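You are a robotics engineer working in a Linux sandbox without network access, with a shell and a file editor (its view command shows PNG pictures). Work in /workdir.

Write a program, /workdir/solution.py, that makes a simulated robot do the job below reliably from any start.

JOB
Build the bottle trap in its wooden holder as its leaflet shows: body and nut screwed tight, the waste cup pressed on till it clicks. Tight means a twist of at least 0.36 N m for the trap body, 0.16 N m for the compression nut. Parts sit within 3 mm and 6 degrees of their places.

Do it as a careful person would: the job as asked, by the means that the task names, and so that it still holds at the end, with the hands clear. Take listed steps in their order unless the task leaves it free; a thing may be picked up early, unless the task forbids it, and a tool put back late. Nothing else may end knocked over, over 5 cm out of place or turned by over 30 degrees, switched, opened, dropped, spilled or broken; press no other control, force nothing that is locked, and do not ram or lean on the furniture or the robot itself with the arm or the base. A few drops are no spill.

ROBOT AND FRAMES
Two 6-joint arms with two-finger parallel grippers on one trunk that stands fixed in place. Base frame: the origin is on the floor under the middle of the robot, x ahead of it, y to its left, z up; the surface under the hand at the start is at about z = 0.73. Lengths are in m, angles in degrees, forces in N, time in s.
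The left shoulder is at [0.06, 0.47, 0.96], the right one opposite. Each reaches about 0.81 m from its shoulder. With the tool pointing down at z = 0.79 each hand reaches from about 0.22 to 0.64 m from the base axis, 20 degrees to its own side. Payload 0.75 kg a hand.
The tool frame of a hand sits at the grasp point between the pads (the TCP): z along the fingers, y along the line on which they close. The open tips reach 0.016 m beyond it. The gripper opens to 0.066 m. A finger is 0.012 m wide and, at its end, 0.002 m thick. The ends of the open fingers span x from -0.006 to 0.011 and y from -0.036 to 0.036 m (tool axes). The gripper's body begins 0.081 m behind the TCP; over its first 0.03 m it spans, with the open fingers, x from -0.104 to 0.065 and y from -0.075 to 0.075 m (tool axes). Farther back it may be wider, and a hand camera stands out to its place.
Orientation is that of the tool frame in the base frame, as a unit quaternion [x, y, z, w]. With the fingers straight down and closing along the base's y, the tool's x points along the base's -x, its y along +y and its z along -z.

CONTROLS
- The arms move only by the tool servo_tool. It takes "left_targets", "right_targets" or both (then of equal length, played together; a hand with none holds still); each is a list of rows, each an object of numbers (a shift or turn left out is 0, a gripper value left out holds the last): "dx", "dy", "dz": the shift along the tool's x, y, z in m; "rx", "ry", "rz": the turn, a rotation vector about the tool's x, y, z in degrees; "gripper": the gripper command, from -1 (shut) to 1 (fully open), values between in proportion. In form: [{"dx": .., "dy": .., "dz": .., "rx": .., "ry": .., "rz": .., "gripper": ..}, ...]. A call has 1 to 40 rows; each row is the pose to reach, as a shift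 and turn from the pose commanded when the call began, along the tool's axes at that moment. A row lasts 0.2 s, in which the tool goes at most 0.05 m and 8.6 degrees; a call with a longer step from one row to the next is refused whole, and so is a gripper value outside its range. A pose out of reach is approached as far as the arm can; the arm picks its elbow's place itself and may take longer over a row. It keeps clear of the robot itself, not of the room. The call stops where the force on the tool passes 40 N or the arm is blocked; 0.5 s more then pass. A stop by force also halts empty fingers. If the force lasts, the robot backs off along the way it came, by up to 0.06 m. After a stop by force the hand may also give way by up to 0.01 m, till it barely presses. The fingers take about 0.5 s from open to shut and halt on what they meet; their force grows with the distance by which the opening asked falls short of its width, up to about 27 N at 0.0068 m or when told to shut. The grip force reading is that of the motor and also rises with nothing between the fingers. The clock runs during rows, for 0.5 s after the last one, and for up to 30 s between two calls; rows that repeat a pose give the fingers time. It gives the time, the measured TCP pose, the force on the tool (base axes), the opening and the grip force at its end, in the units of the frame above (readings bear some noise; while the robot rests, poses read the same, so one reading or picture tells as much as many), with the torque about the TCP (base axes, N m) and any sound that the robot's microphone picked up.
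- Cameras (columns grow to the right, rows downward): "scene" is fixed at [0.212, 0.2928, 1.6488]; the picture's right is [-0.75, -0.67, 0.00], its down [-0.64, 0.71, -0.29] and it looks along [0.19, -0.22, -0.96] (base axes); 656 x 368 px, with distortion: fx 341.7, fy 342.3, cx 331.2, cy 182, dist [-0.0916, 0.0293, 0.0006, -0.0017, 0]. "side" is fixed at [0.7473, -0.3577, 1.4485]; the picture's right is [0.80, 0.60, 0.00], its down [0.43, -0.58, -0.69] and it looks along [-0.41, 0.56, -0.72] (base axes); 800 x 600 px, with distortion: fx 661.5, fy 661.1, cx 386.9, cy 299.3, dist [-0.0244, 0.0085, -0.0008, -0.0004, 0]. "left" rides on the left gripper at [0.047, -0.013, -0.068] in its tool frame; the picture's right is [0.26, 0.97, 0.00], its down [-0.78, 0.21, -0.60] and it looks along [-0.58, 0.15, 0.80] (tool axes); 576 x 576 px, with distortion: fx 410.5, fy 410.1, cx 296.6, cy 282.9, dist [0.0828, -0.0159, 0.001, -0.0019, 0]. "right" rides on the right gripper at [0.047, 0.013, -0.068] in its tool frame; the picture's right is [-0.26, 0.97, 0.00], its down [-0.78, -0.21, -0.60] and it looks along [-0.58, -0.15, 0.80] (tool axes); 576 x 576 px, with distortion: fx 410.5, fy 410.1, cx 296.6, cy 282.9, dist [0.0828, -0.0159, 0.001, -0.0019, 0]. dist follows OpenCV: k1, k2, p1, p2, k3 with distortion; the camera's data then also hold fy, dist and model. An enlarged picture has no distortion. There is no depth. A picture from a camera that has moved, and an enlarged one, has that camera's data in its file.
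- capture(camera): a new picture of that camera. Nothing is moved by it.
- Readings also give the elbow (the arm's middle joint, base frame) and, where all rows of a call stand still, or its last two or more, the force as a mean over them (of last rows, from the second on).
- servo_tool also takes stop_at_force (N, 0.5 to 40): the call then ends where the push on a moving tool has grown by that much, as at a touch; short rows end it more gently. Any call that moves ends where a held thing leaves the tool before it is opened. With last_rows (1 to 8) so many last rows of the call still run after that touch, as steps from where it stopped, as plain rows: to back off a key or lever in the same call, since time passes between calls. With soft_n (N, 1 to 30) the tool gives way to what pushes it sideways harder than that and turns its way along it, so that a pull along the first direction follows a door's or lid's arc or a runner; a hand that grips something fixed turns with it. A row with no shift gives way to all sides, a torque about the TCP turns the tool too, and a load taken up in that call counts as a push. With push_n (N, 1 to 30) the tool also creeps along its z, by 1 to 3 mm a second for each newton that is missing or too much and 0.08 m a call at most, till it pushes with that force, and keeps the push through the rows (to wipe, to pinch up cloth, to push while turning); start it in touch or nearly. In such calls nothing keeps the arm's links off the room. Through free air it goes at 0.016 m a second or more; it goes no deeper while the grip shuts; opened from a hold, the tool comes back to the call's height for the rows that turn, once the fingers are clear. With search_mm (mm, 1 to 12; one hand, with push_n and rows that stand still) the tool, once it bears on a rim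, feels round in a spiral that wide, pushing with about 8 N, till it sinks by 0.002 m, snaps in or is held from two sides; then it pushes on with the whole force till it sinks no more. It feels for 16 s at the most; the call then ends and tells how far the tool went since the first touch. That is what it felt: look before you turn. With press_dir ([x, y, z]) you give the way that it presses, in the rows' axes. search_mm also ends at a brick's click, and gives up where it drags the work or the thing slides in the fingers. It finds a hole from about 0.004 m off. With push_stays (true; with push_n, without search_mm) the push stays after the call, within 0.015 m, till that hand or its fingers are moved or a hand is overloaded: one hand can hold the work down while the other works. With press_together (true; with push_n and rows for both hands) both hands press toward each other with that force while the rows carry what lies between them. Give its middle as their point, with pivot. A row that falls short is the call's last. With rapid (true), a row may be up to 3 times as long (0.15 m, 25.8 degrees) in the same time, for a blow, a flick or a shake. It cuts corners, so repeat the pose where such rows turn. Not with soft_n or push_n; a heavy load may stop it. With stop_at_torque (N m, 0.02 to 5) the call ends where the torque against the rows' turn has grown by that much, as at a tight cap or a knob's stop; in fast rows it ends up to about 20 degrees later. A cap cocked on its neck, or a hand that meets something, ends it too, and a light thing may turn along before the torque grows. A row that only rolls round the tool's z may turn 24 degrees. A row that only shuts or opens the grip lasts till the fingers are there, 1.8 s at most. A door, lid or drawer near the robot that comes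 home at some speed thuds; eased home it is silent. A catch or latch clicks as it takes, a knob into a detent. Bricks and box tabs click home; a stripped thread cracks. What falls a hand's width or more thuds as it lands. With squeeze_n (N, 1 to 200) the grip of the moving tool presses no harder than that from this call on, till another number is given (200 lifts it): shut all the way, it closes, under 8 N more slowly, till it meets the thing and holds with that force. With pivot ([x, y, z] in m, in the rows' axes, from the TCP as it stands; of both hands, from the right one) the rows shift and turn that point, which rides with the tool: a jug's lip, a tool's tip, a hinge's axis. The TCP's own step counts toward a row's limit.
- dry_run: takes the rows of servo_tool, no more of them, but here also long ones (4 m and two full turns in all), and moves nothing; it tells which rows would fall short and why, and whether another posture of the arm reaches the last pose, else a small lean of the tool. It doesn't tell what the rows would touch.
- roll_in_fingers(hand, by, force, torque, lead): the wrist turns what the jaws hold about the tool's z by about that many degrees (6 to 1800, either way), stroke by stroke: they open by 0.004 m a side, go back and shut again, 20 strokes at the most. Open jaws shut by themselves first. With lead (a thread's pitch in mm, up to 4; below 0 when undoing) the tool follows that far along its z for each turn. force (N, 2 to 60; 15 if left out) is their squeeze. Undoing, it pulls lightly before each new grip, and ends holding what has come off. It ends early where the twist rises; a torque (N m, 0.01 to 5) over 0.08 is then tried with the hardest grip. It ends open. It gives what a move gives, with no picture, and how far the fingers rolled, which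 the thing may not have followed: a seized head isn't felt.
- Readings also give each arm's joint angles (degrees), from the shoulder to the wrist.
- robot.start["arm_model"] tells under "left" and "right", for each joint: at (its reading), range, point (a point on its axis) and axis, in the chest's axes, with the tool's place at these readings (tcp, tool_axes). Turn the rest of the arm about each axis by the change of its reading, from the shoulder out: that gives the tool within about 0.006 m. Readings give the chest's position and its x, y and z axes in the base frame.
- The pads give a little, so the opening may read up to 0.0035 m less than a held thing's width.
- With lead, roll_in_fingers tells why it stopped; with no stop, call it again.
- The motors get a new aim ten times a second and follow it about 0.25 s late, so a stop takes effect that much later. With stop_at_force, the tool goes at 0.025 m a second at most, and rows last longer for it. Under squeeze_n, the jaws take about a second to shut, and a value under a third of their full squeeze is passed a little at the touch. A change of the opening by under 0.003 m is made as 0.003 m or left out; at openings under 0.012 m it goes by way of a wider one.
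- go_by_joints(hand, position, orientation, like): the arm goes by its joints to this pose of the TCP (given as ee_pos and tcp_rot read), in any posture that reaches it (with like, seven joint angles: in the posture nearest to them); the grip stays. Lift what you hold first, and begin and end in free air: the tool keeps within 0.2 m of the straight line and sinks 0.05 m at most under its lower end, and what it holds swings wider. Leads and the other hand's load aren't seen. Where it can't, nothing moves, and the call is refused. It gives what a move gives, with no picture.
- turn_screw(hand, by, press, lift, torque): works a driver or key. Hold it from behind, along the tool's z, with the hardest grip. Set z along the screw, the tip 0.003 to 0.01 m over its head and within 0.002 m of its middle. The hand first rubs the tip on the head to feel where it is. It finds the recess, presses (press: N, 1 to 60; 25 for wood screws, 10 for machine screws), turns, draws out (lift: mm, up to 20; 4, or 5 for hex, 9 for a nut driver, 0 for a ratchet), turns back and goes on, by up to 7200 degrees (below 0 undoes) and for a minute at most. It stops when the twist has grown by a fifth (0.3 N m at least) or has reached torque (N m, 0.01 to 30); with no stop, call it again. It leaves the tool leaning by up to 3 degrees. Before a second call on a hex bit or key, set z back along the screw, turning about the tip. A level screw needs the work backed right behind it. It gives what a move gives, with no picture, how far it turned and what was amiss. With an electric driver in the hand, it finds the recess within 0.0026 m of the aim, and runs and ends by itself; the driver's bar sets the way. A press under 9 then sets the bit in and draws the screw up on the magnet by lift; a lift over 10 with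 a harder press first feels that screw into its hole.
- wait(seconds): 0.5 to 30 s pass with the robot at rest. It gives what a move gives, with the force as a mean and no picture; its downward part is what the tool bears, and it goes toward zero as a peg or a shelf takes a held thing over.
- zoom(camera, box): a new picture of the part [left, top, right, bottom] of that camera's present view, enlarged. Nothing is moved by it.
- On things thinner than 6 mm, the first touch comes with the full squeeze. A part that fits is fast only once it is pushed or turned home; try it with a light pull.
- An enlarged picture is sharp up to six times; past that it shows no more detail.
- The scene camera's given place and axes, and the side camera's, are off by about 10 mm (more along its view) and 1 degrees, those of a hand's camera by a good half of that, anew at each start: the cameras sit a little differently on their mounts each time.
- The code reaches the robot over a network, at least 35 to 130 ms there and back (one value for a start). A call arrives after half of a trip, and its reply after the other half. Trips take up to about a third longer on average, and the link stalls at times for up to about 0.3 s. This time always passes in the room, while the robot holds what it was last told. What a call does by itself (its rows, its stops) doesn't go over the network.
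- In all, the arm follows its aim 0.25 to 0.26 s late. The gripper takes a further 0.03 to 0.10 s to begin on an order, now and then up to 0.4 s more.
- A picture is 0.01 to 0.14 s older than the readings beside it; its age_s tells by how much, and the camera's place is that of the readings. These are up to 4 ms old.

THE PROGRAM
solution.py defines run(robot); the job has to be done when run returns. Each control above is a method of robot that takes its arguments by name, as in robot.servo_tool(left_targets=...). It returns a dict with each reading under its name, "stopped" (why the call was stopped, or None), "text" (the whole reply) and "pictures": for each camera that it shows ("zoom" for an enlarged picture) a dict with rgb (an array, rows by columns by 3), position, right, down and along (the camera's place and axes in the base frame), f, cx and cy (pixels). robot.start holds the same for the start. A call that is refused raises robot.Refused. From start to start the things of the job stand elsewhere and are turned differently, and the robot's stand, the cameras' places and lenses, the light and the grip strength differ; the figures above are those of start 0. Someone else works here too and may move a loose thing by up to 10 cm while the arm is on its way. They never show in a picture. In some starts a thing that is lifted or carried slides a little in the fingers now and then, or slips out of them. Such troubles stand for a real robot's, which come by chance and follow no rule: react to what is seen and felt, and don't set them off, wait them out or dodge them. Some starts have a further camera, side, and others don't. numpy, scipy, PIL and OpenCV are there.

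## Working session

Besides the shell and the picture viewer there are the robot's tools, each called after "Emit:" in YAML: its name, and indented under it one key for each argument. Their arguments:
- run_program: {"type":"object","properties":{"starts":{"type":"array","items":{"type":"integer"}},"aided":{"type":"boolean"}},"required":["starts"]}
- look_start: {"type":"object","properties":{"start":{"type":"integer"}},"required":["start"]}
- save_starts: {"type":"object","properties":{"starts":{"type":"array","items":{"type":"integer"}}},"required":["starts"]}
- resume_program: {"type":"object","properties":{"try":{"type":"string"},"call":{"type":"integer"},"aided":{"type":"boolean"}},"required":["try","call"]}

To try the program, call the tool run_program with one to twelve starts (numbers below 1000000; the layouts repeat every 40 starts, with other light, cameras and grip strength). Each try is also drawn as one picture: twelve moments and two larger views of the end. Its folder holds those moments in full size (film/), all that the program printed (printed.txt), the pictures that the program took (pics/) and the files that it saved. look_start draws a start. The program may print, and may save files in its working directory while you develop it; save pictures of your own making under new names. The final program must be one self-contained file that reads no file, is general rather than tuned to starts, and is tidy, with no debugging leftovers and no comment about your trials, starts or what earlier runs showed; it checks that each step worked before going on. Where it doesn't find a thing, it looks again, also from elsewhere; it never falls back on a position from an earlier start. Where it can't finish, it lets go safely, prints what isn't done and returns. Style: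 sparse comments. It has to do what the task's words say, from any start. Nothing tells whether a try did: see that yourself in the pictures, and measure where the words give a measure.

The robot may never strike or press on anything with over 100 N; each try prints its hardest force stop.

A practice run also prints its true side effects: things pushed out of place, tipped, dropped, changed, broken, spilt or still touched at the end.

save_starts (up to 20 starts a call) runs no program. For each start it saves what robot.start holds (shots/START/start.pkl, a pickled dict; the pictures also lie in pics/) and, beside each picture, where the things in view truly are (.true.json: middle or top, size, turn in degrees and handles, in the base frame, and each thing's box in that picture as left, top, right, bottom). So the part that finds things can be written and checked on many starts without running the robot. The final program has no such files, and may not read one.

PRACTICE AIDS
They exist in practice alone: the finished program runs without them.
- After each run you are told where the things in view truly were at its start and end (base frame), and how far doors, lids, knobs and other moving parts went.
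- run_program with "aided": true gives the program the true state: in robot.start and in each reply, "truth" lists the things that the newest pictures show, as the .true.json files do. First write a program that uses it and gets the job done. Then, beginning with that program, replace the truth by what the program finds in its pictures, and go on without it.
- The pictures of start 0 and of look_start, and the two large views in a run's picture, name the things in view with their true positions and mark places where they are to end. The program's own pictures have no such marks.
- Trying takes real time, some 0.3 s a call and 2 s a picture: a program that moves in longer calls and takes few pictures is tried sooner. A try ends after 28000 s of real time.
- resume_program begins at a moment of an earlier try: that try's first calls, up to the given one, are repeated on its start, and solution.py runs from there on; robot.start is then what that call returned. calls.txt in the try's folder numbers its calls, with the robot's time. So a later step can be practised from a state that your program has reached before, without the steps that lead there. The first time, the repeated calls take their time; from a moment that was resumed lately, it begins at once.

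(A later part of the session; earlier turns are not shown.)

```bash
cd /workdir && ls && wc -l src/*.py dev/*.py && cat src/p0_geo.py src/p1_vision.py
```

```text
__pycache__
dev
m.py
pics
rect.py
runs
shots
solution.py
src
start0
summ.py
t.py
t10.py
t2.py
t2b.py
t3.py
t4.py
t5.py
t6.py
t7.py
t8.py
t9.py
util.py
v
   92 src/p0_geo.py
  346 src/p1_vision.py
  185 src/p2_arm.py
   79 src/p3_hand.py
  189 src/p4_survey.py
  100 src/p5_plan.py
   98 dev/base.py
   30 dev/bundle.py
   15 dev/dbg.py
   28 dev/dims.py
  106 dev/ex.py
   22 dev/mos.py
  145 dev/vis0.py
 1435 total
from collections import namedtuple
from functools import cached_property

import cv2
import numpy as np
from numpy.linalg import inv, norm
from scipy.optimize import least_squares
from scipy.spatial import ConvexHull
from scipy.spatial.transform import Rotation

MM = 1e-3
DEG = np.pi / 180
UP = np.array([0.0, 0.0, 1.0])
TABLE = 0.73


class Trouble(Exception):
    """A step did not work out."""


# ---------------------------------------------------------------- geometry

def pose(R=np.eye(3), p=(0, 0, 0)):
    T = np.eye(4)
    T[:3, :3], T[:3, 3] = R, p
    return T


def shift(x=0.0, y=0.0, z=0.0):
    return pose(p=(x, y, z))


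def spin(axis, angle):
    """Turns about a coordinate axis, for any array of angles."""
    c, s = np.cos(angle), np.sin(angle)
    i, j = (axis + 1) % 3, (axis + 2) % 3
    T = np.zeros(np.shape(angle) + (4, 4))
    T[..., axis, axis] = T[..., 3, 3] = 1
    T[..., i, i] = T[..., j, j] = c
    T[..., j, i], T[..., i, j] = s, -s
    return T


def rot(v):
    return Rotation.from_rotvec(v).as_matrix()


def rotvec(R):
    return Rotation.from_matrix(R).as_rotvec()


def twist(d):
    return pose(rot(d[3:]), d[:3])


def untwist(T):
    return np.concatenate([T[..., :3, 3], rotvec(T[..., :3, :3])], -1)


def apply(T, P):
    return np.asarray(P) @ np.swapaxes(T[..., :3, :3], -1, -2) + (T[..., None, :3, 3] if T.ndim > 2 else T[:3, 3])


def unit(v):
    return v / (norm(v, axis=-1, keepdims=True) + 1e-12)


def wrap(angle, period=2 * np.pi):
    return (angle + period / 2) % period - period / 2


def heading(v):
    return np.arctan2(v[..., 1], v[..., 0])


def lean_of(T):
    return np.arccos(np.clip(T[..., 2, 2], -1, 1))


def align(a, b):
    """The shortest turn that takes direction a to direction b."""
    c = np.cross(a, b)
    return rot(unit(c) * np.arctan2(norm(c), a @ b))


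def between(A, B, t):
    return pose(rot(t * rotvec(B[:3, :3] @ A[:3, :3].T)) @ A[:3, :3], A[:3, 3] + t * (B[:3, 3] - A[:3, 3]))


def pointing(azimuth, lean, roll):
    """Tool axes: fingers leaning from straight down toward an azimuth, then rolled."""
    return spin(2, azimuth) @ spin(1, np.pi - lean) @ spin(2, roll)
from p0_geo import *


# ------------------------------------------------------------------ shapes
# Sizes are given in mm. A shape is a list of solids; each yields edge points and blocks rays.

def along(segments, step):
    points, tangents = [np.zeros((0, 3))], [np.zeros((0, 3))]
    for p, q in segments:
        count = max(1, int(norm(q - p) / step))
        points.append(p + (np.arange(count)[:, None] + 0.5) / count * (q - p))
        tangents.append(np.tile(unit(q - p), (count, 1)))
    return np.vstack(points), np.vstack(tangents)


class Lathe:
    """A turned solid: its (r, z) outline and the rings of it that show as edges."""

    CELL = 0.2 * MM

    def __init__(self, outline, rings):
        self.outline, self.rings = np.array(outline) * MM, np.array(rings) * MM
        self.radius, self.top = self.outline.max(0)
        self.bottom = self.outline[:, 1].min()
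        cells = (self.outline - [0, self.bottom - MM]) / self.CELL
        section = np.zeros((int(cells[:, 1].max()) + 6, int(cells[:, 0].max()) + 6), np.uint8)
        cv2.fillPoly(section, [np.round(cells * 16).astype(np.int32)], 1, shift=4)
        self.section = cv2.erode(section, np.ones((5, 5), np.uint8)).astype(bool)
        self.hull = ConvexHull(np.vstack([self.outline, self.outline * [-1, 1]])).equations

    def edges(self, eye, step):
        sides = []
        for (r0, z0), (r1, z1) in zip(self.outline[:-1], self.outline[1:]):
            if z1 - z0 > 2.5 * MM and r0 > 0:
                cosine = (r0 + (r1 - r0) / (z1 - z0) * (eye[2] - z0)) / (norm(eye[:2]) + 1e-9)
                if abs(cosine) < 1:
                    for a in heading(eye) + np.array([-1, 1]) * np.arccos(cosine):
                        out = np.array([np.cos(a), np.sin(a), 0])
                        sides.append((r0 * out + z0 * UP, r1 * out + z1 * UP))
        points, tangents = ([part] for part in along(sides, step))
        for r, z in self.rings:
            a = np.linspace(0, 2 * np.pi, max(12, int(2 * np.pi * r / step)), endpoint=False)
            points.append(np.c_[r * np.cos(a), r * np.sin(a), 0 * a + z])
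            tangents.append(np.c_[-np.sin(a), np.cos(a), 0 * a])
        return np.vstack(points), np.vstack(tangents)

    def blocks(self, P, eye):
        ray, size = unit(eye - P), np.hypot(self.radius, (self.top - self.bottom) / 2)
        to_middle = (self.top + self.bottom) / 2 * UP - P
        closest = (to_middle * ray).sum(1)
        near = norm(to_middle - closest[:, None] * ray, axis=1) < size
        t = np.maximum(closest[near] - size, 0)[:, None] + np.arange(0, 2 * size, 0.8 * MM)
        X = P[near, None] + ray[near, None] * t[..., None]
        row = np.clip(((X[..., 2] - self.bottom + MM) / self.CELL + 0.5).astype(int), 0, len(self.section) - 1)
        column = (np.hypot(X[..., 0], X[..., 1]) / self.CELL + 0.5).astype(int)
        near[near] = self.section[row, np.minimum(column, self.section.shape[1] - 1)].any(1)
        return near

    def gap(self, P):
        return (np.c_[np.hypot(P[:, 0], P[:, 1]), P[:, 2]] @ self.hull[:, :2].T + self.hull[:, 2]).max(1)

    def corners(self):
        a = np.arange(16) * np.pi / 8
        return np.vstack([np.c_[r * np.cos(a), r * np.sin(a), 0 * a + z] for r, z in self.outline])


class Block:
    """The convex solid round some points (or none), with straight edges."""

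    def __init__(self, points, segments=()):
        self.points, self.segments = np.reshape(points, (-1, 3)) * MM, np.array(segments) * MM
        self.faces = np.unique(ConvexHull(self.points).equations.round(7) if len(points) else [[0, 0, 0, 1.0]], axis=0)

    def edges(self, eye, step):
        return along(self.segments, step)

    def blocks(self, P, eye):
        a, b = (X @ self.faces[:, :3].T + self.faces[:, 3] + 0.3 * MM for X in (P, eye))
        t = a / (a - b + 1e-12)
        return ~((a > 0) & (b > 0)).any(1) & (np.where(a > 0, t, 0).max(1) < np.where(b > 0, t, 1).min(1))

    def gap(self, P):
        return (P @ self.faces[:, :3].T + self.faces[:, 3]).max(1)

    def corners(self):
        return self.points


class Moved:
    """A solid in another place."""

    def __init__(self, solid, frame):
        self.solid, self.frame, self.back = solid, frame, inv(frame)

    def edges(self, eye, step):
        P, D = self.solid.edges(apply(self.back, eye), step)
        return apply(self.frame, P), D @ self.frame[:3, :3].T

    def blocks(self, P, eye):
        return self.solid.blocks(apply(self.back, P), apply(self.back, eye))

    def gap(self, P):
        return self.solid.gap(apply(self.back, P))

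    def corners(self):
        return apply(self.frame, self.solid.corners())


def prism(polygon, bottom, top, shown='t', solid=True):
    """shown: edges at the (t)op, at the (b)ottom and (v)ertical ones."""
    low, high = (np.c_[polygon, np.full(len(polygon), z)] for z in (bottom, top))
    edges = {'t': zip(high, np.roll(high, 1, 0)), 'b': zip(low, np.roll(low, 1, 0)), 'v': zip(low, high)}
    return Block(np.vstack([low, high]) if solid else [], [edge for kind in shown for edge in edges[kind]])


def hexagon(radius):
    a = np.arange(6) * np.pi / 3
    return radius * np.c_[np.cos(a), np.sin(a)]


def oblong(x, y):
    return [(x, -y), (x, y), (-x, y), (-x, -y)]


def ring(inner, outer, height):
    outline = [(inner, 0.8), (inner + 0.8, 0), (outer - 0.5, 0), (outer, 0.5), (outer, height - 0.5),
               (outer - 0.5, height), (inner + 0.8, height), (inner, height - 0.8)]
    return [Lathe(outline, [outline[k] for k in (0, 3, 4, 7)])]


def disc(radius, bottom, top):
    return Lathe([(0, bottom), (radius, bottom), (radius, top), (0, top)], [(radius, top)])


def finger_outline(width):
    segments = []
    for side in (-1, 1):
        y = width / MM / 2 - 0.2
        segments += [((-1.5, side * (y + 0.1), 12.4), (-13.3, side * (y + 3.36), -20)),
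                     ((-0.5, side * y, 13.3), (7.8, side * y, 13.3)),
                     ((8.7, side * (y + 2.3), 12.4), (13.1, side * (y + 12.2), -10))]
    return [Block([], segments)]


def finger_solids(width):
    """The fingers with some margin, for what they hide."""
    y = width / MM / 2
    return [Block([(x, side * (y + out), z) for z, xs, outs in ((15, (-2.5, 10), (-1.2, 3)), (-45, (-24, 22), (4, 32)))
                   for x in xs for out in outs]) for side in (-1, 1)]


SHAPES = {
    'holder': [prism(oblong(54.95, 54.95), 0, 8), prism(hexagon(23.74), 10, 24, solid=False),
               Lathe([(0, 8), (41.8, 8), (41.8, 24), (0, 24)], [(41.8, 8), (41.8, 24)])]
    + [Moved(disc(3.6, 8, 8.5), shift(x * MM, y * MM)) for x, y in oblong(45, 45)],
    'bowl': [Lathe([(0, 20.4), (27.15, 20.4), (27.15, 39.8), (29, 39.8), (29, 43.8), (24.5, 43.8), (24.5, 58.8),
                    (23.4, 60), (21, 60), (21, 23), (0, 23)],
                   [(27.15, 20.4), (29, 39.8), (29, 43.8), (24.5, 58.8), (23.4, 60), (21, 60)]),
             prism(hexagon(23.2), 0, 20.4, 'bv')],
    'bowl seal': ring(25.2, 29.5, 4),
    'body': [Lathe([(26, 0), (28.9, 0), (29.6, 1), (29.6, 14), (29, 14), (29, 61), (26.2, 64.9), (20.9, 64.9), (20.9, 79),
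                    (20, 80), (17, 80), (17, 62), (26, 62)],
                   [(26, 0), (29.1, 0.2), (29.6, 14), (29, 61), (26.2, 64.9), (20.1, 80), (17, 80)]),
             Moved(Lathe([(15, 27), (17.55, 27), (17.55, 51.1), (17, 52.1), (15, 52.1)], [(17, 52.1), (15, 52.1)]),
                   shift(z=40 * MM) @ spin(1, np.pi / 2))],
    'tube': [Lathe([(12.75, 0), (16, 0), (16, 66), (20, 66), (20, 68.1), (16, 68.1), (16, 104.6), (15.6, 105),
                    (12.75, 105)], [(16, 0.5), (20, 66), (20, 68.1), (16, 68.1), (16, 104.6), (12.75, 105)])],
    'tube seal': ring(16.4, 20.5, 6),
    'nut': [Lathe([(22, 0), (26.7, 0), (26.7, 23.4), (26.2, 24), (16.5, 24), (16.5, 21), (22, 21)],
                  [(26.7, 0.3), (26.4, 23.8), (16.5, 24), (16.5, 21)])],
    'cup': [Lathe([(16, 0), (19.5, 0), (19.5, 15), (27.9, 20.85), (27.9, 36), (30, 37), (30, 39), (25.8, 39),
                   (24.9, 23), (12, 17), (16, 17)], [(19.5, 0), (27.9, 20.85), (30, 39), (25.8, 39), (24.9, 23)])],
    'strainer': [Lathe([(0, 0), (23.5, 2.5), (23.5, 8.65), (2.9, 8.65), (2.9, 19.1), (6.85, 19.1), (6.85, 27.8),
                        (5.5, 28.8), (0, 28.8)], [(23.5, 2.5), (23.5, 8.65), (6.85, 19.1), (5.5, 28.8)])],
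    'seal rest': [prism(oblong(35, 70), 0, 6), prism(oblong(12, 70), 6, 14)],
    'tube stand': [prism(oblong(30, 30), 0, 10), disc(11.5, 10, 34)],
    'soap tank': [Lathe([(0, 0), (23.5, 0), (23.5, 36), (20, 40), (13.3, 40), (13.3, 46), (9.5, 46), (9.5, 41),
                         (0, 41)], [(23.5, 36), (13.3, 46), (9.5, 46)])],
    'drip dish': [Lathe([(0, 0), (37, 0), (37, 16), (31, 16), (31, 4), (0, 4)], [(37, 16), (31, 16), (31, 4)])],
    'bristle head': [disc(28, 0, 28), disc(11.5, 28, 39)],
    'tank cap': [disc(13.5, 0, 18)],
    'leaflet': [Block([(x, y, z) for x, z in ((0, 0), (193, 0), (96.5, 265)) for y in (-212, 212)])],
}
CORNERS = {name: np.vstack([solid.corners() for solid in shape]) for name, shape in SHAPES.items()}
MIDDLE = {name: (P.min(0) + P.max(0)) / 2 for name, P in CORNERS.items()}
RADIUS = {name: norm(P - MIDDLE[name], axis=1).max() for name, P in CORNERS.items()}


# ------------------------------------------------------------------ vision

class View:
    """An undistorted picture, its camera's pose, and the things (shape, pose) that may hide others in it."""

    def __init__(self, picture, camera=None, screens=()):
        given = Rotation.from_matrix(np.c_[picture['right'], picture['down'], picture['along']]).as_matrix()
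        self.given = pose(given, picture['position'])
        self.camera = self.given if camera is None else camera
        self.screens = list(screens)
        self.f, self.centre, rgb = float(picture['f']), np.array([picture['cx'], picture['cy']]), picture['rgb']
        self.size = np.array(rgb.shape[1::-1])
        self.valid = picture.get('valid', np.ones(rgb.shape[:2], np.uint8))
        if 'dist' in picture:
            lens, plain = (np.array([[self.f, 0, self.centre[0]], [0, fy, self.centre[1]], [0, 0, 1]])
                           for fy in (picture['fy'], self.f))
            maps = cv2.initUndistortRectifyMap(lens, np.array(picture['dist'], float), None, plain,
                                               rgb.shape[1::-1], cv2.CV_32FC1)
            rgb = cv2.remap(rgb, *maps, cv2.INTER_CUBIC, borderMode=cv2.BORDER_REPLICATE)
            self.valid = cv2.remap(self.valid, *maps, cv2.INTER_NEAREST)
        self.valid = cv2.erode(self.valid, np.ones((7, 7), np.uint8), borderValue=0)
        self.rgb = rgb
        r, g, b = np.moveaxis(np.log(cv2.GaussianBlur(rgb.astype(np.float32), (0, 0), 0.8) + 25), 2, 0)
        self.tones = np.dstack([(r + g + b) / 3, r - b, g - (r + b) / 2])

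    @property
    def eye(self):
        return self.camera[:3, 3]

    @cached_property
    def ridges(self):
        """For each of twelve directions, a blurred map of the edges that run that way."""
        tones = cv2.GaussianBlur(self.tones, (0, 0), 0.9)
        gx, gy = cv2.Sobel(tones, -1, 1, 0) / 8, cv2.Sobel(tones, -1, 0, 1) / 8
        xx, xy, yy = (gx * gx).sum(2), (gx * gy).sum(2), (gy * gy).sum(2)
        maps = []
        for c, s in np.float32([np.cos(np.arange(12) * np.pi / 12), np.sin(np.arange(12) * np.pi / 12)]).T:
            across = xx * s * s - 2 * xy * s * c + yy * c * c
            edge = self.valid * across / (across + 12 * (xx + yy - across) + 0.015 ** 2)
            maps.append(cv2.GaussianBlur(cv2.dilate(edge, np.ones((3, 3))), (0, 0), 1.5))
        return np.array(maps)

    @cached_property
    def backdrop(self):
        return np.median(self.tones[::4, ::4][self.valid[::4, ::4] > 0], 0)

    def directions(self, P, D):
        return np.round(heading(self.pixels(P + 1e-4 * D) - self.pixels(P)) / np.pi * 12).astype(int) % 12

    def pixels(self, P):
        X = apply(inv(self.camera), P)
        return X[..., :2] / np.maximum(X[..., 2:], 1e-3) * self.f + self.centre

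    def rays(self, pixels):
        uv = (np.asarray(pixels) - self.centre) / self.f
        return unit(np.concatenate([uv, np.ones_like(uv[..., :1])], -1)) @ self.camera[:3, :3].T

    def shows(self, P):
        u = np.clip(self.pixels(P), 0, self.size - 1).astype(int)
        return self.valid[u[..., 1], u[..., 0]] > 0

    def open_to(self, P, things):
        seen = np.ones(len(P), bool)
        for shape, place in things:
            back = inv(place)
            for solid in shape:
                seen[seen] = ~solid.blocks(apply(back, P[seen]), apply(back, self.eye))
        return seen

    def outline(self, shape, T, spacing=5):
        """Points and tangents of the edges of a thing that this view shows, and their share of those facing it."""
        eye = apply(inv(T), self.eye)
        step = max(spacing * norm(eye) / self.f, 0.8 * MM)
        P, D = (np.vstack(column) for column in zip(*(solid.edges(eye, step) for solid in shape)))
        P, D = apply(T, P), D @ T[:3, :3].T
        facing = self.open_to(P, [(shape, T)])
        seen = facing & self.shows(P)
        seen[seen] = self.open_to(P[seen], self.screens)
        return P[seen], D[seen], seen.sum() / max(facing.sum(), 1)

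    def scan(self, P, D, reach):
        """Looks across each edge point: the pixel shift per metre, the offsets of edges found, and their strengths."""
        u = self.pixels(P)
        tangent = unit(self.pixels(P + 1e-4 * D) - u)
        normal = np.c_[-tangent[:, 1], tangent[:, 0]]
        steps = np.arange(-reach - 1, reach + 1.01, 0.5)
        profile = 0
        for aside in (-2, 0, 2):
            at = (u[:, None] + normal[:, None] * steps[:, None] + aside * tangent[:, None]).astype(np.float32)
            profile += cv2.remap(self.tones, at[..., 0], at[..., 1], cv2.INTER_CUBIC, borderMode=cv2.BORDER_REPLICATE)
        slope = norm(profile[:, 2:] - profile[:, :-2], axis=2) / 3
        a, b, c = slope[:, :-2], slope[:, 1:-1], slope[:, 2:]
        peak = (b > a) & (b >= c)
        offsets = steps[2:-2] + np.where(peak, 0.25 * (a - c) / np.minimum(a - 2 * b + c, -1e-9), 0)
        X = apply(inv(self.camera), P)
        gain = np.c_[normal, -(normal * X[:, :2]).sum(1) / X[:, 2]] * self.f / X[:, 2:] @ self.camera[:3, :3].T
        return gain, offsets, peak * b ** 2 / (b ** 2 + 0.02 ** 2)


Fit = namedtuple('Fit', 'pose score count share information')


def fit(views, shape, T, spread, reaches=(12, 5, 3), prior=None):
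    """Moves a shape onto the edges in the views. spread: how unsure its pose is, as a twist in its own axes."""
    prior, stiffness = T if prior is None else prior, np.diag(np.array(spread, float) ** -2)
    for reach in reaches:
        rows = []
        for view in views:
            P, D, share = view.outline(shape, T)
            if len(P):
                gain, offsets, strength = view.scan(P, D, reach)
                gain = gain @ T[:3, :3]
                rows.append((np.c_[gain, np.cross(apply(inv(T), P), gain)], offsets, strength))
        if not rows:
            return Fit(T, 0.0, 0, 0.0, np.zeros((6, 6)))
        J, offsets, strength = (np.vstack(column) for column in zip(*rows))
        so_far, d = untwist(inv(prior) @ T), np.zeros(6)
        for blur in np.geomspace(reach / 2, max(0.6, reach / 6), 8):
            gaps = offsets - (J @ d)[:, None]
            votes = strength * np.exp(-0.5 * (gaps / blur) ** 2)
            total = votes.sum(1)
            weighted = J.T * (0.3 * total / (total + 0.2) / blur ** 2)
            pull = weighted @ ((votes * gaps).sum(1) / (total + 1e-12))
            d += np.linalg.solve(weighted @ J + stiffness, pull - stiffness @ (so_far + d))
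        T = T @ twist(d)
    hits = (strength * np.exp(-0.5 * (offsets - (J @ d)[:, None]) ** 2)).max(1)
    return Fit(T, hits.mean(), len(hits), share, weighted @ J)


def peaks(votes, count, apart):
    votes = votes.copy()
    for _ in range(count):
        y, x = np.unravel_index(votes.argmax(), votes.shape)
        cv2.circle(votes, (int(x), int(y)), apart, 0, -1)
        yield x, y


def slide(view, shape, T, radius, count=1):
    """The best matches of a shape's outline within so many pixels, as sight lines through its middle."""
    P, D, _ = view.outline(shape, T, 6)
    if len(P) < 8:
        return T[:3, 3], []
    ridges = np.pad(view.ridges, [(0, 0), (radius, radius), (radius, radius)])
    votes = np.zeros((2 * radius + 1, 2 * radius + 1), np.float32)
    for k, (x, y) in zip(view.directions(P, D), np.round(view.pixels(P)).astype(int)):
        votes += ridges[k, y:y + 2 * radius + 1, x:x + 2 * radius + 1]
    middle = P.mean(0)
    return middle, [view.rays(view.pixels(middle) + [x - radius, y - radius]) for x, y in peaks(votes, count, 8)]


def search(view, shape, T, spread, span, level=False, count=3):
    """Fits a shape that may be up to span away from T, sideways in the view or else on its level."""
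    radius = int(span * view.f / norm(T[:3, 3] - view.eye)) + 2
    middle, rays = slide(view, shape, T, radius, count)
    sight, starts = middle - view.eye, [T]
    for ray in rays:
        starts.append(shift(*ray * (sight[2] / ray[2] if level else norm(sight)) - sight) @ T)
    return max((fit([view], shape, S, spread) for S in starts), key=lambda found: found.score)
```

```bash
cd /workdir && cat src/p2_arm.py src/p3_hand.py
```

```text
from p0_geo import *


# -------------------------------------------------------------------- arms

class Arm:
    """One arm: kinematics with a learnt error model, and motion that allows for joint friction."""

    JOINTS = [0, 1, 3, 4, 5, 6]
    # joint offsets, sag, base shift and turn, camera shift and turn
    SPREAD = np.r_[[1.2 * DEG] * 6, [1.0 * DEG] * 3, 20 * MM, 20 * MM, 6 * MM, 0.1 * DEG, 0.1 * DEG, 2 * DEG,
                   [0.5 * MM] * 3, [0.4 * DEG] * 3]

    def __init__(self, robot, side):
        self.robot, self.side = robot, side
        self.sign = 1 if side == 'left' else -1
        model = robot.start['arm_model'][side]
        points = apply(pose(np.array(robot.start['chest axes']).T, robot.start['chest position']),
                       np.vstack([model['point'], model['tcp']]))
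        self.shoulder = points[1]
        self.upper, self.fore, self.hand = (norm(points[b] - points[a]) for a, b in ((1, 3), (3, 5), (5, 7)))
        rise = points[3] - points[1]
        self.mirror = np.where([1, 0, 0, 1, 0, 1], -np.sign(model['axis'][0][2]), 1)
        waist, pitch = np.radians(model['at'][:2]) * self.mirror[:2]
        self.bend = np.arctan2(rise[0] * np.cos(waist) - rise[1] * np.sin(waist), rise[2]) - pitch
        self.limits = np.radians(model['range'])[self.JOINTS]
        self.error = np.zeros(len(self.SPREAD))
        right, along = np.array([0.2564 * self.sign, 0.9666, 0]), np.array([-0.5779, 0.1531 * self.sign, 0.8016])
        self.mount = pose(Rotation.from_matrix(np.c_[right, np.cross(along, right), along]).as_matrix(),
                          [0.0476, -0.0126 * self.sign, -0.0683])
        self.sightings = []
        self.trim = np.zeros(6)
        self.read(robot.start)
        self.aim = self.q + self.friction(self.q).mean(0)

    # kinematics

    def chain(self, q):
        """Elbow, wrist and tool frames of the ideal arm."""
        q = np.moveaxis(np.asarray(q), -1, 0)
        elbow = shift(*self.shoulder) @ spin(2, -q[0]) @ spin(1, q[1] + self.bend) @ shift(z=self.upper)
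        wrist = elbow @ spin(1, q[2] - self.bend) @ shift(z=self.fore) @ spin(2, -q[3])
        return elbow, wrist, wrist @ spin(1, q[4]) @ spin(2, -q[5]) @ shift(z=self.hand)

    def ideal(self, q):
        return self.chain(q)[2]

    def ideal_joints(self, T):
        w = T[..., :3, 3] - self.hand * T[..., :3, 2] - self.shoulder
        d = norm(w, axis=-1)
        knee = np.arccos(np.clip((d ** 2 - self.upper ** 2 - self.fore ** 2) / (2 * self.upper * self.fore), -1, 1))
        q0, q2 = -heading(w), knee + self.bend
        q1 = (np.arccos(w[..., 2] / d) - self.bend
              - np.arctan2(self.fore * np.sin(knee), self.upper + self.fore * np.cos(knee)))
        R = spin(1, -q1 - q2) @ spin(2, q0) @ T
        return np.stack([q0, q1, q2, -heading(R[..., 2]), lean_of(R), -np.arctan2(R[..., 2, 1], -R[..., 2, 0])], -1)

    def levers(self, q):
        """How far out the elbow, the wrist and the tool are from the shoulder."""
        out = spin(2, -np.asarray(q)[..., 0])[..., :3, 0]
        return [((T[..., :3, 3] - self.shoulder) * out).sum(-1) for T in self.chain(q)]

    def offsets(self, q, error):
        e, w, t = self.levers(q)
        zero = 0 * e
        return error[:6] + np.stack([zero, error[6] * (e + w + t), error[7] * (w + t - 2 * e), zero,
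                                     error[8] * 3 * (t - w), zero], -1)

    def stand(self, error):
        return shift(*self.shoulder) @ twist(error[9:15]) @ shift(*-self.shoulder)

    def tool_at(self, q, error=None):
        error = self.error if error is None else error
        return self.stand(error) @ self.ideal(q + self.offsets(q, error))

    def joints_for(self, T):
        q = self.ideal_joints(inv(self.stand(self.error)) @ T)
        return q - self.offsets(q, self.error)

    def reaches(self, q, margin=4 * DEG):
        inside = ((q > self.limits[:, 0] + margin) & (q < self.limits[:, 1] - margin)).all(-1)
        return inside & (q[..., 2] > self.bend + 14 * DEG) & (q[..., 4] > 18 * DEG)

    def jacobian(self, q, point=(0, 0, 0)):
        T = self.ideal(q + np.vstack([np.zeros(6), 1e-6 * np.eye(6)])) @ shift(*point)
        return np.c_[T[1:, :3, 3] - T[0, :3, 3], rotvec(T[1:, :3, :3] @ T[0, :3, :3].T)].T / 1e-6

    @property
    def tool(self):
        return self.tool_at(self.q)

    @property
    def camera(self):
        return self.mount @ twist(self.error[15:])

    def calibrate(self):
        """Fits the error model to all sightings (joints, camera pose, thing's pose, weights)."""
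        q, seen, place, weight = (np.array(column) for column in zip(*self.sightings))

        def misfit(x):
            error = x * self.SPREAD
            D = inv(place) @ self.tool_at(q, error) @ self.mount @ twist(error[15:]) @ inv(seen) @ place
            return np.r_[np.einsum('nij,nj->ni', weight, untwist(D)).ravel(), x]

        self.error = least_squares(misfit, self.error / self.SPREAD, loss='soft_l1', f_scale=2).x * self.SPREAD

    # readings

    def read(self, reply):
        self.reply = reply
        self.width = reply[self.side + '_grip_width']
        T = pose(Rotation.from_quat(reply[self.side + '_tcp_rot']).as_matrix(), reply[self.side + '_ee_pos'])
        q = np.radians(reply[self.side + '_joint angles'])[self.JOINTS] * self.mirror
        F, scale = self.ideal(q), np.r_[[0.15 * MM] * 3, [0.05 * DEG] * 3]
        J = self.jacobian(q) / scale[:, None]
        gap = np.r_[T[:3, 3] - F[:3, 3], rotvec(T[:3, :3] @ F[:3, :3].T)] / scale
        self.q = q + np.linalg.solve(J.T @ J + np.eye(6) / (0.05 * DEG) ** 2, J.T @ gap)
        return reply

    def rest(self, seconds=0.5):
        return self.read(self.robot.wait(seconds=seconds))

    # motion

    def friction(self, q):
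        """How far the command has to lead each joint to move it backward (row 0) or forward (row 1)."""
        e, w, t = self.levers(q)
        back = [-0.2, -0.87 - 2.6 * e - 3.1 * w, -0.84, -0.12, -0.28, -0.14]
        forth = [0.16, 0.24 - 0.9 * e - 0.55 * w - 0.5 * t, -0.02, 0.12, 0.12, 0.14]
        return np.radians([back, forth]) + self.trim

    def row_size(self, path):
        """How many rows each step of a joint path is worth."""
        T = self.ideal(path)
        steps = untwist(inv(T[:-1]) @ T[1:])
        return np.maximum(norm(steps[:, :3], axis=1) / (45 * MM), norm(steps[:, 3:], axis=1) / (8.2 * DEG))

    def send(self, aims, grip=None, **options):
        """Plays joint commands as rows of servo_tool."""
        aims = np.vstack([self.aim, aims])
        aims = np.vstack([np.linspace(a, b, int(size) + 2)[1:]
                          for a, b, size in zip(aims, aims[1:], self.row_size(aims))])
        for first in range(0, len(aims), 40):
            steps = untwist(inv(self.ideal(self.aim)) @ self.ideal(aims[first:first + 40]))
            rows = [dict(zip(('dx', 'dy', 'dz', 'rx', 'ry', 'rz'), np.r_[d[:3], d[3:] / DEG].tolist())) for d in steps]
            if grip is not None:
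                rows = [dict(row, gripper=float(np.clip(grip / 0.033 - 1, -1, 1))) for row in rows]
            reply = self.read(self.robot.servo_tool(**{self.side + '_targets': rows}, **options))
            self.aim = aims[first + len(rows) - 1].copy()
            if reply['stopped']:
                self.aim = self.q + self.friction(self.q).mean(0)
                break
        return reply

    def follow(self, path, extra=0.0, **options):
        """Takes the joints along a path, the command leading each by its friction."""
        at, lead, way, aims = self.q.copy(), self.aim - self.q, np.zeros(6), []
        for q in path:
            moving = np.abs(q - at) > 0.04 * DEG
            way = np.where(moving, np.sign(q - at), way)
            band = self.friction(q) + extra
            wanted = np.where(way > 0, band[1], np.where(way < 0, band[0], np.clip(lead, *band)))
            if np.abs(wanted - lead).max() > 0.5 * DEG:
                aims += [at + (lead + wanted) / 2, at + wanted]
            lead, at = wanted, np.where(moving, q, at)
            aims.append(at + lead)
        return self.send(aims + aims[-1:], **options)

    def path_to(self, T, step=15 * MM, turn=5 * DEG):
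        A = self.tool
        count = int(max(norm(T[:3, 3] - A[:3, 3]) / step, norm(rotvec(T[:3, :3] @ A[:3, :3].T)) / turn)) + 1
        return self.joints_for(np.array([between(A, T, (k + 1) / count) for k in range(count)]))

    def line(self, T, step=15 * MM, **options):
        return self.follow(self.path_to(T, step), **options)

    def sweep(self, a, b):
        """The straight way through joint space, in steps that one row can make."""
        path = a + np.linspace(0, 1, 201)[:, None] * (b - a)
        gone = np.r_[0, np.cumsum(np.maximum(1.25 * self.row_size(path), np.abs(b - a).max() / 200 / (9 * DEG)))]
        return path[np.searchsorted(gone, np.linspace(0, gone[-1], int(gone[-1]) + 2)[1:] - 1e-9)]

    def travel(self, q, **options):
        self.trim = np.zeros(6)
        return self.follow(self.sweep(self.q, q), **options)
from p1_vision import *
from p2_arm import *


# ------------------------------------------------------------------- hands

OPEN = 66 * MM
PADS = shift(3.6 * MM, 0, 12 * MM)


def frame_in(lens, camera, point, radius):
    """The zoom box that shows a ball round a point."""
    size, X = np.array(lens['rgb'].shape[1::-1]), apply(inv(camera), point)
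    half = size / 2 * np.clip(2 * radius * lens['f'] / X[2] / size.min(), 1 / 6, 1)
    middle = np.clip(X[:2] / X[2] * lens['f'] + [lens['cx'], lens['cy']], half, size - half)
    return np.r_[middle - half, middle + half].tolist()


class Hand(Arm):
    """An arm with its gripper and camera."""

    STIFFNESS = np.array([118, 126, 196, 33, 86, 20.0])

    def __init__(self, robot, side):
        super().__init__(robot, side)
        self.lens = robot.start['pictures'][side]

    def look(self, point=None, radius=None, screens=()):
        camera = self.tool @ self.camera
        if point is None:
            picture = self.robot.capture(camera=self.side)['pictures'][self.side]
        else:
            box = frame_in(self.lens, camera, point, radius)
            picture = self.robot.zoom(camera=self.side, box=box)['pictures']['zoom']
        return View(picture, camera, [(finger_solids(self.width), self.tool)] + list(screens))

    def find_mount(self, views):
        """Places the camera on the hand by where it sees the open fingers."""
        rgb = np.median([view.rgb for view in views], 0).astype(np.uint8)
        view = View(dict({key: self.lens[key] for key in ('position', 'right', 'down', 'along', 'f', 'cx', 'cy')},
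                         rgb=rgb), self.mount)
        found = max((search(view, finger_outline(self.width), shift(z=z * MM), [5 * MM] * 3 + [1e-4] * 3, 14 * MM)
                     for z in (-7, 0, 7)), key=lambda found: found.score)
        self.mount = inv(found.pose) @ self.mount
        return found.score

    def sight(self, q, view, found, place):
        """Notes where the camera was, from its view of a fixed thing whose place is known."""
        seen = place @ inv(found.pose) @ view.camera
        cover = inv(found.information + np.eye(6)) + np.diag([0.2 * MM] * 3 + [0.08 * DEG] * 3) ** 2
        self.sightings.append((q, seen, place, np.linalg.cholesky(inv(cover)).T))

    def grip(self, width, rows=1, **options):
        return self.send([self.aim] * rows, width, **options)

    def relax(self):
        """Centres the command in the friction band, so that the arm doesn't creep."""
        middle = self.q + self.friction(self.q).mean(0)
        self.send([(self.aim + middle) / 2, middle])

    def settle(self, T, tolerance=0.6 * MM, tries=6, point=(0, 0, 0)):
        """Goes to a pose nearby and corrects until a point of the tool is where it should be."""
        for _ in range(tries):
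            if norm((apply(T, point) - apply(self.tool, point)) * [1, 1, 0.6]) < tolerance:
                break
            self.line(T)
            self.trim = np.clip(self.trim + 0.4 * (self.joints_for(T) - self.q), -0.5 * DEG, 0.5 * DEG)

    def strain(self, force, point):
        """The lead on the joints that makes the tool bear on something with a force."""
        torque = self.jacobian(self.q, point)[:3].T @ force
        band = self.friction(self.q)
        share = np.clip(torque / self.STIFFNESS / (0.3 * DEG), -1, 1)
        return torque / self.STIFFNESS + band.mean(0) + share * (band[1] - band[0]) / 2

    def effort(self):
        """The joint torques that the motors exert beyond the arm's weight."""
        wrench = np.r_[self.reply[self.side + '_wrist_force'], self.reply[self.side + '_torque']]
        return -self.jacobian(self.q, (0, 0, -self.hand)).T @ wrench
```

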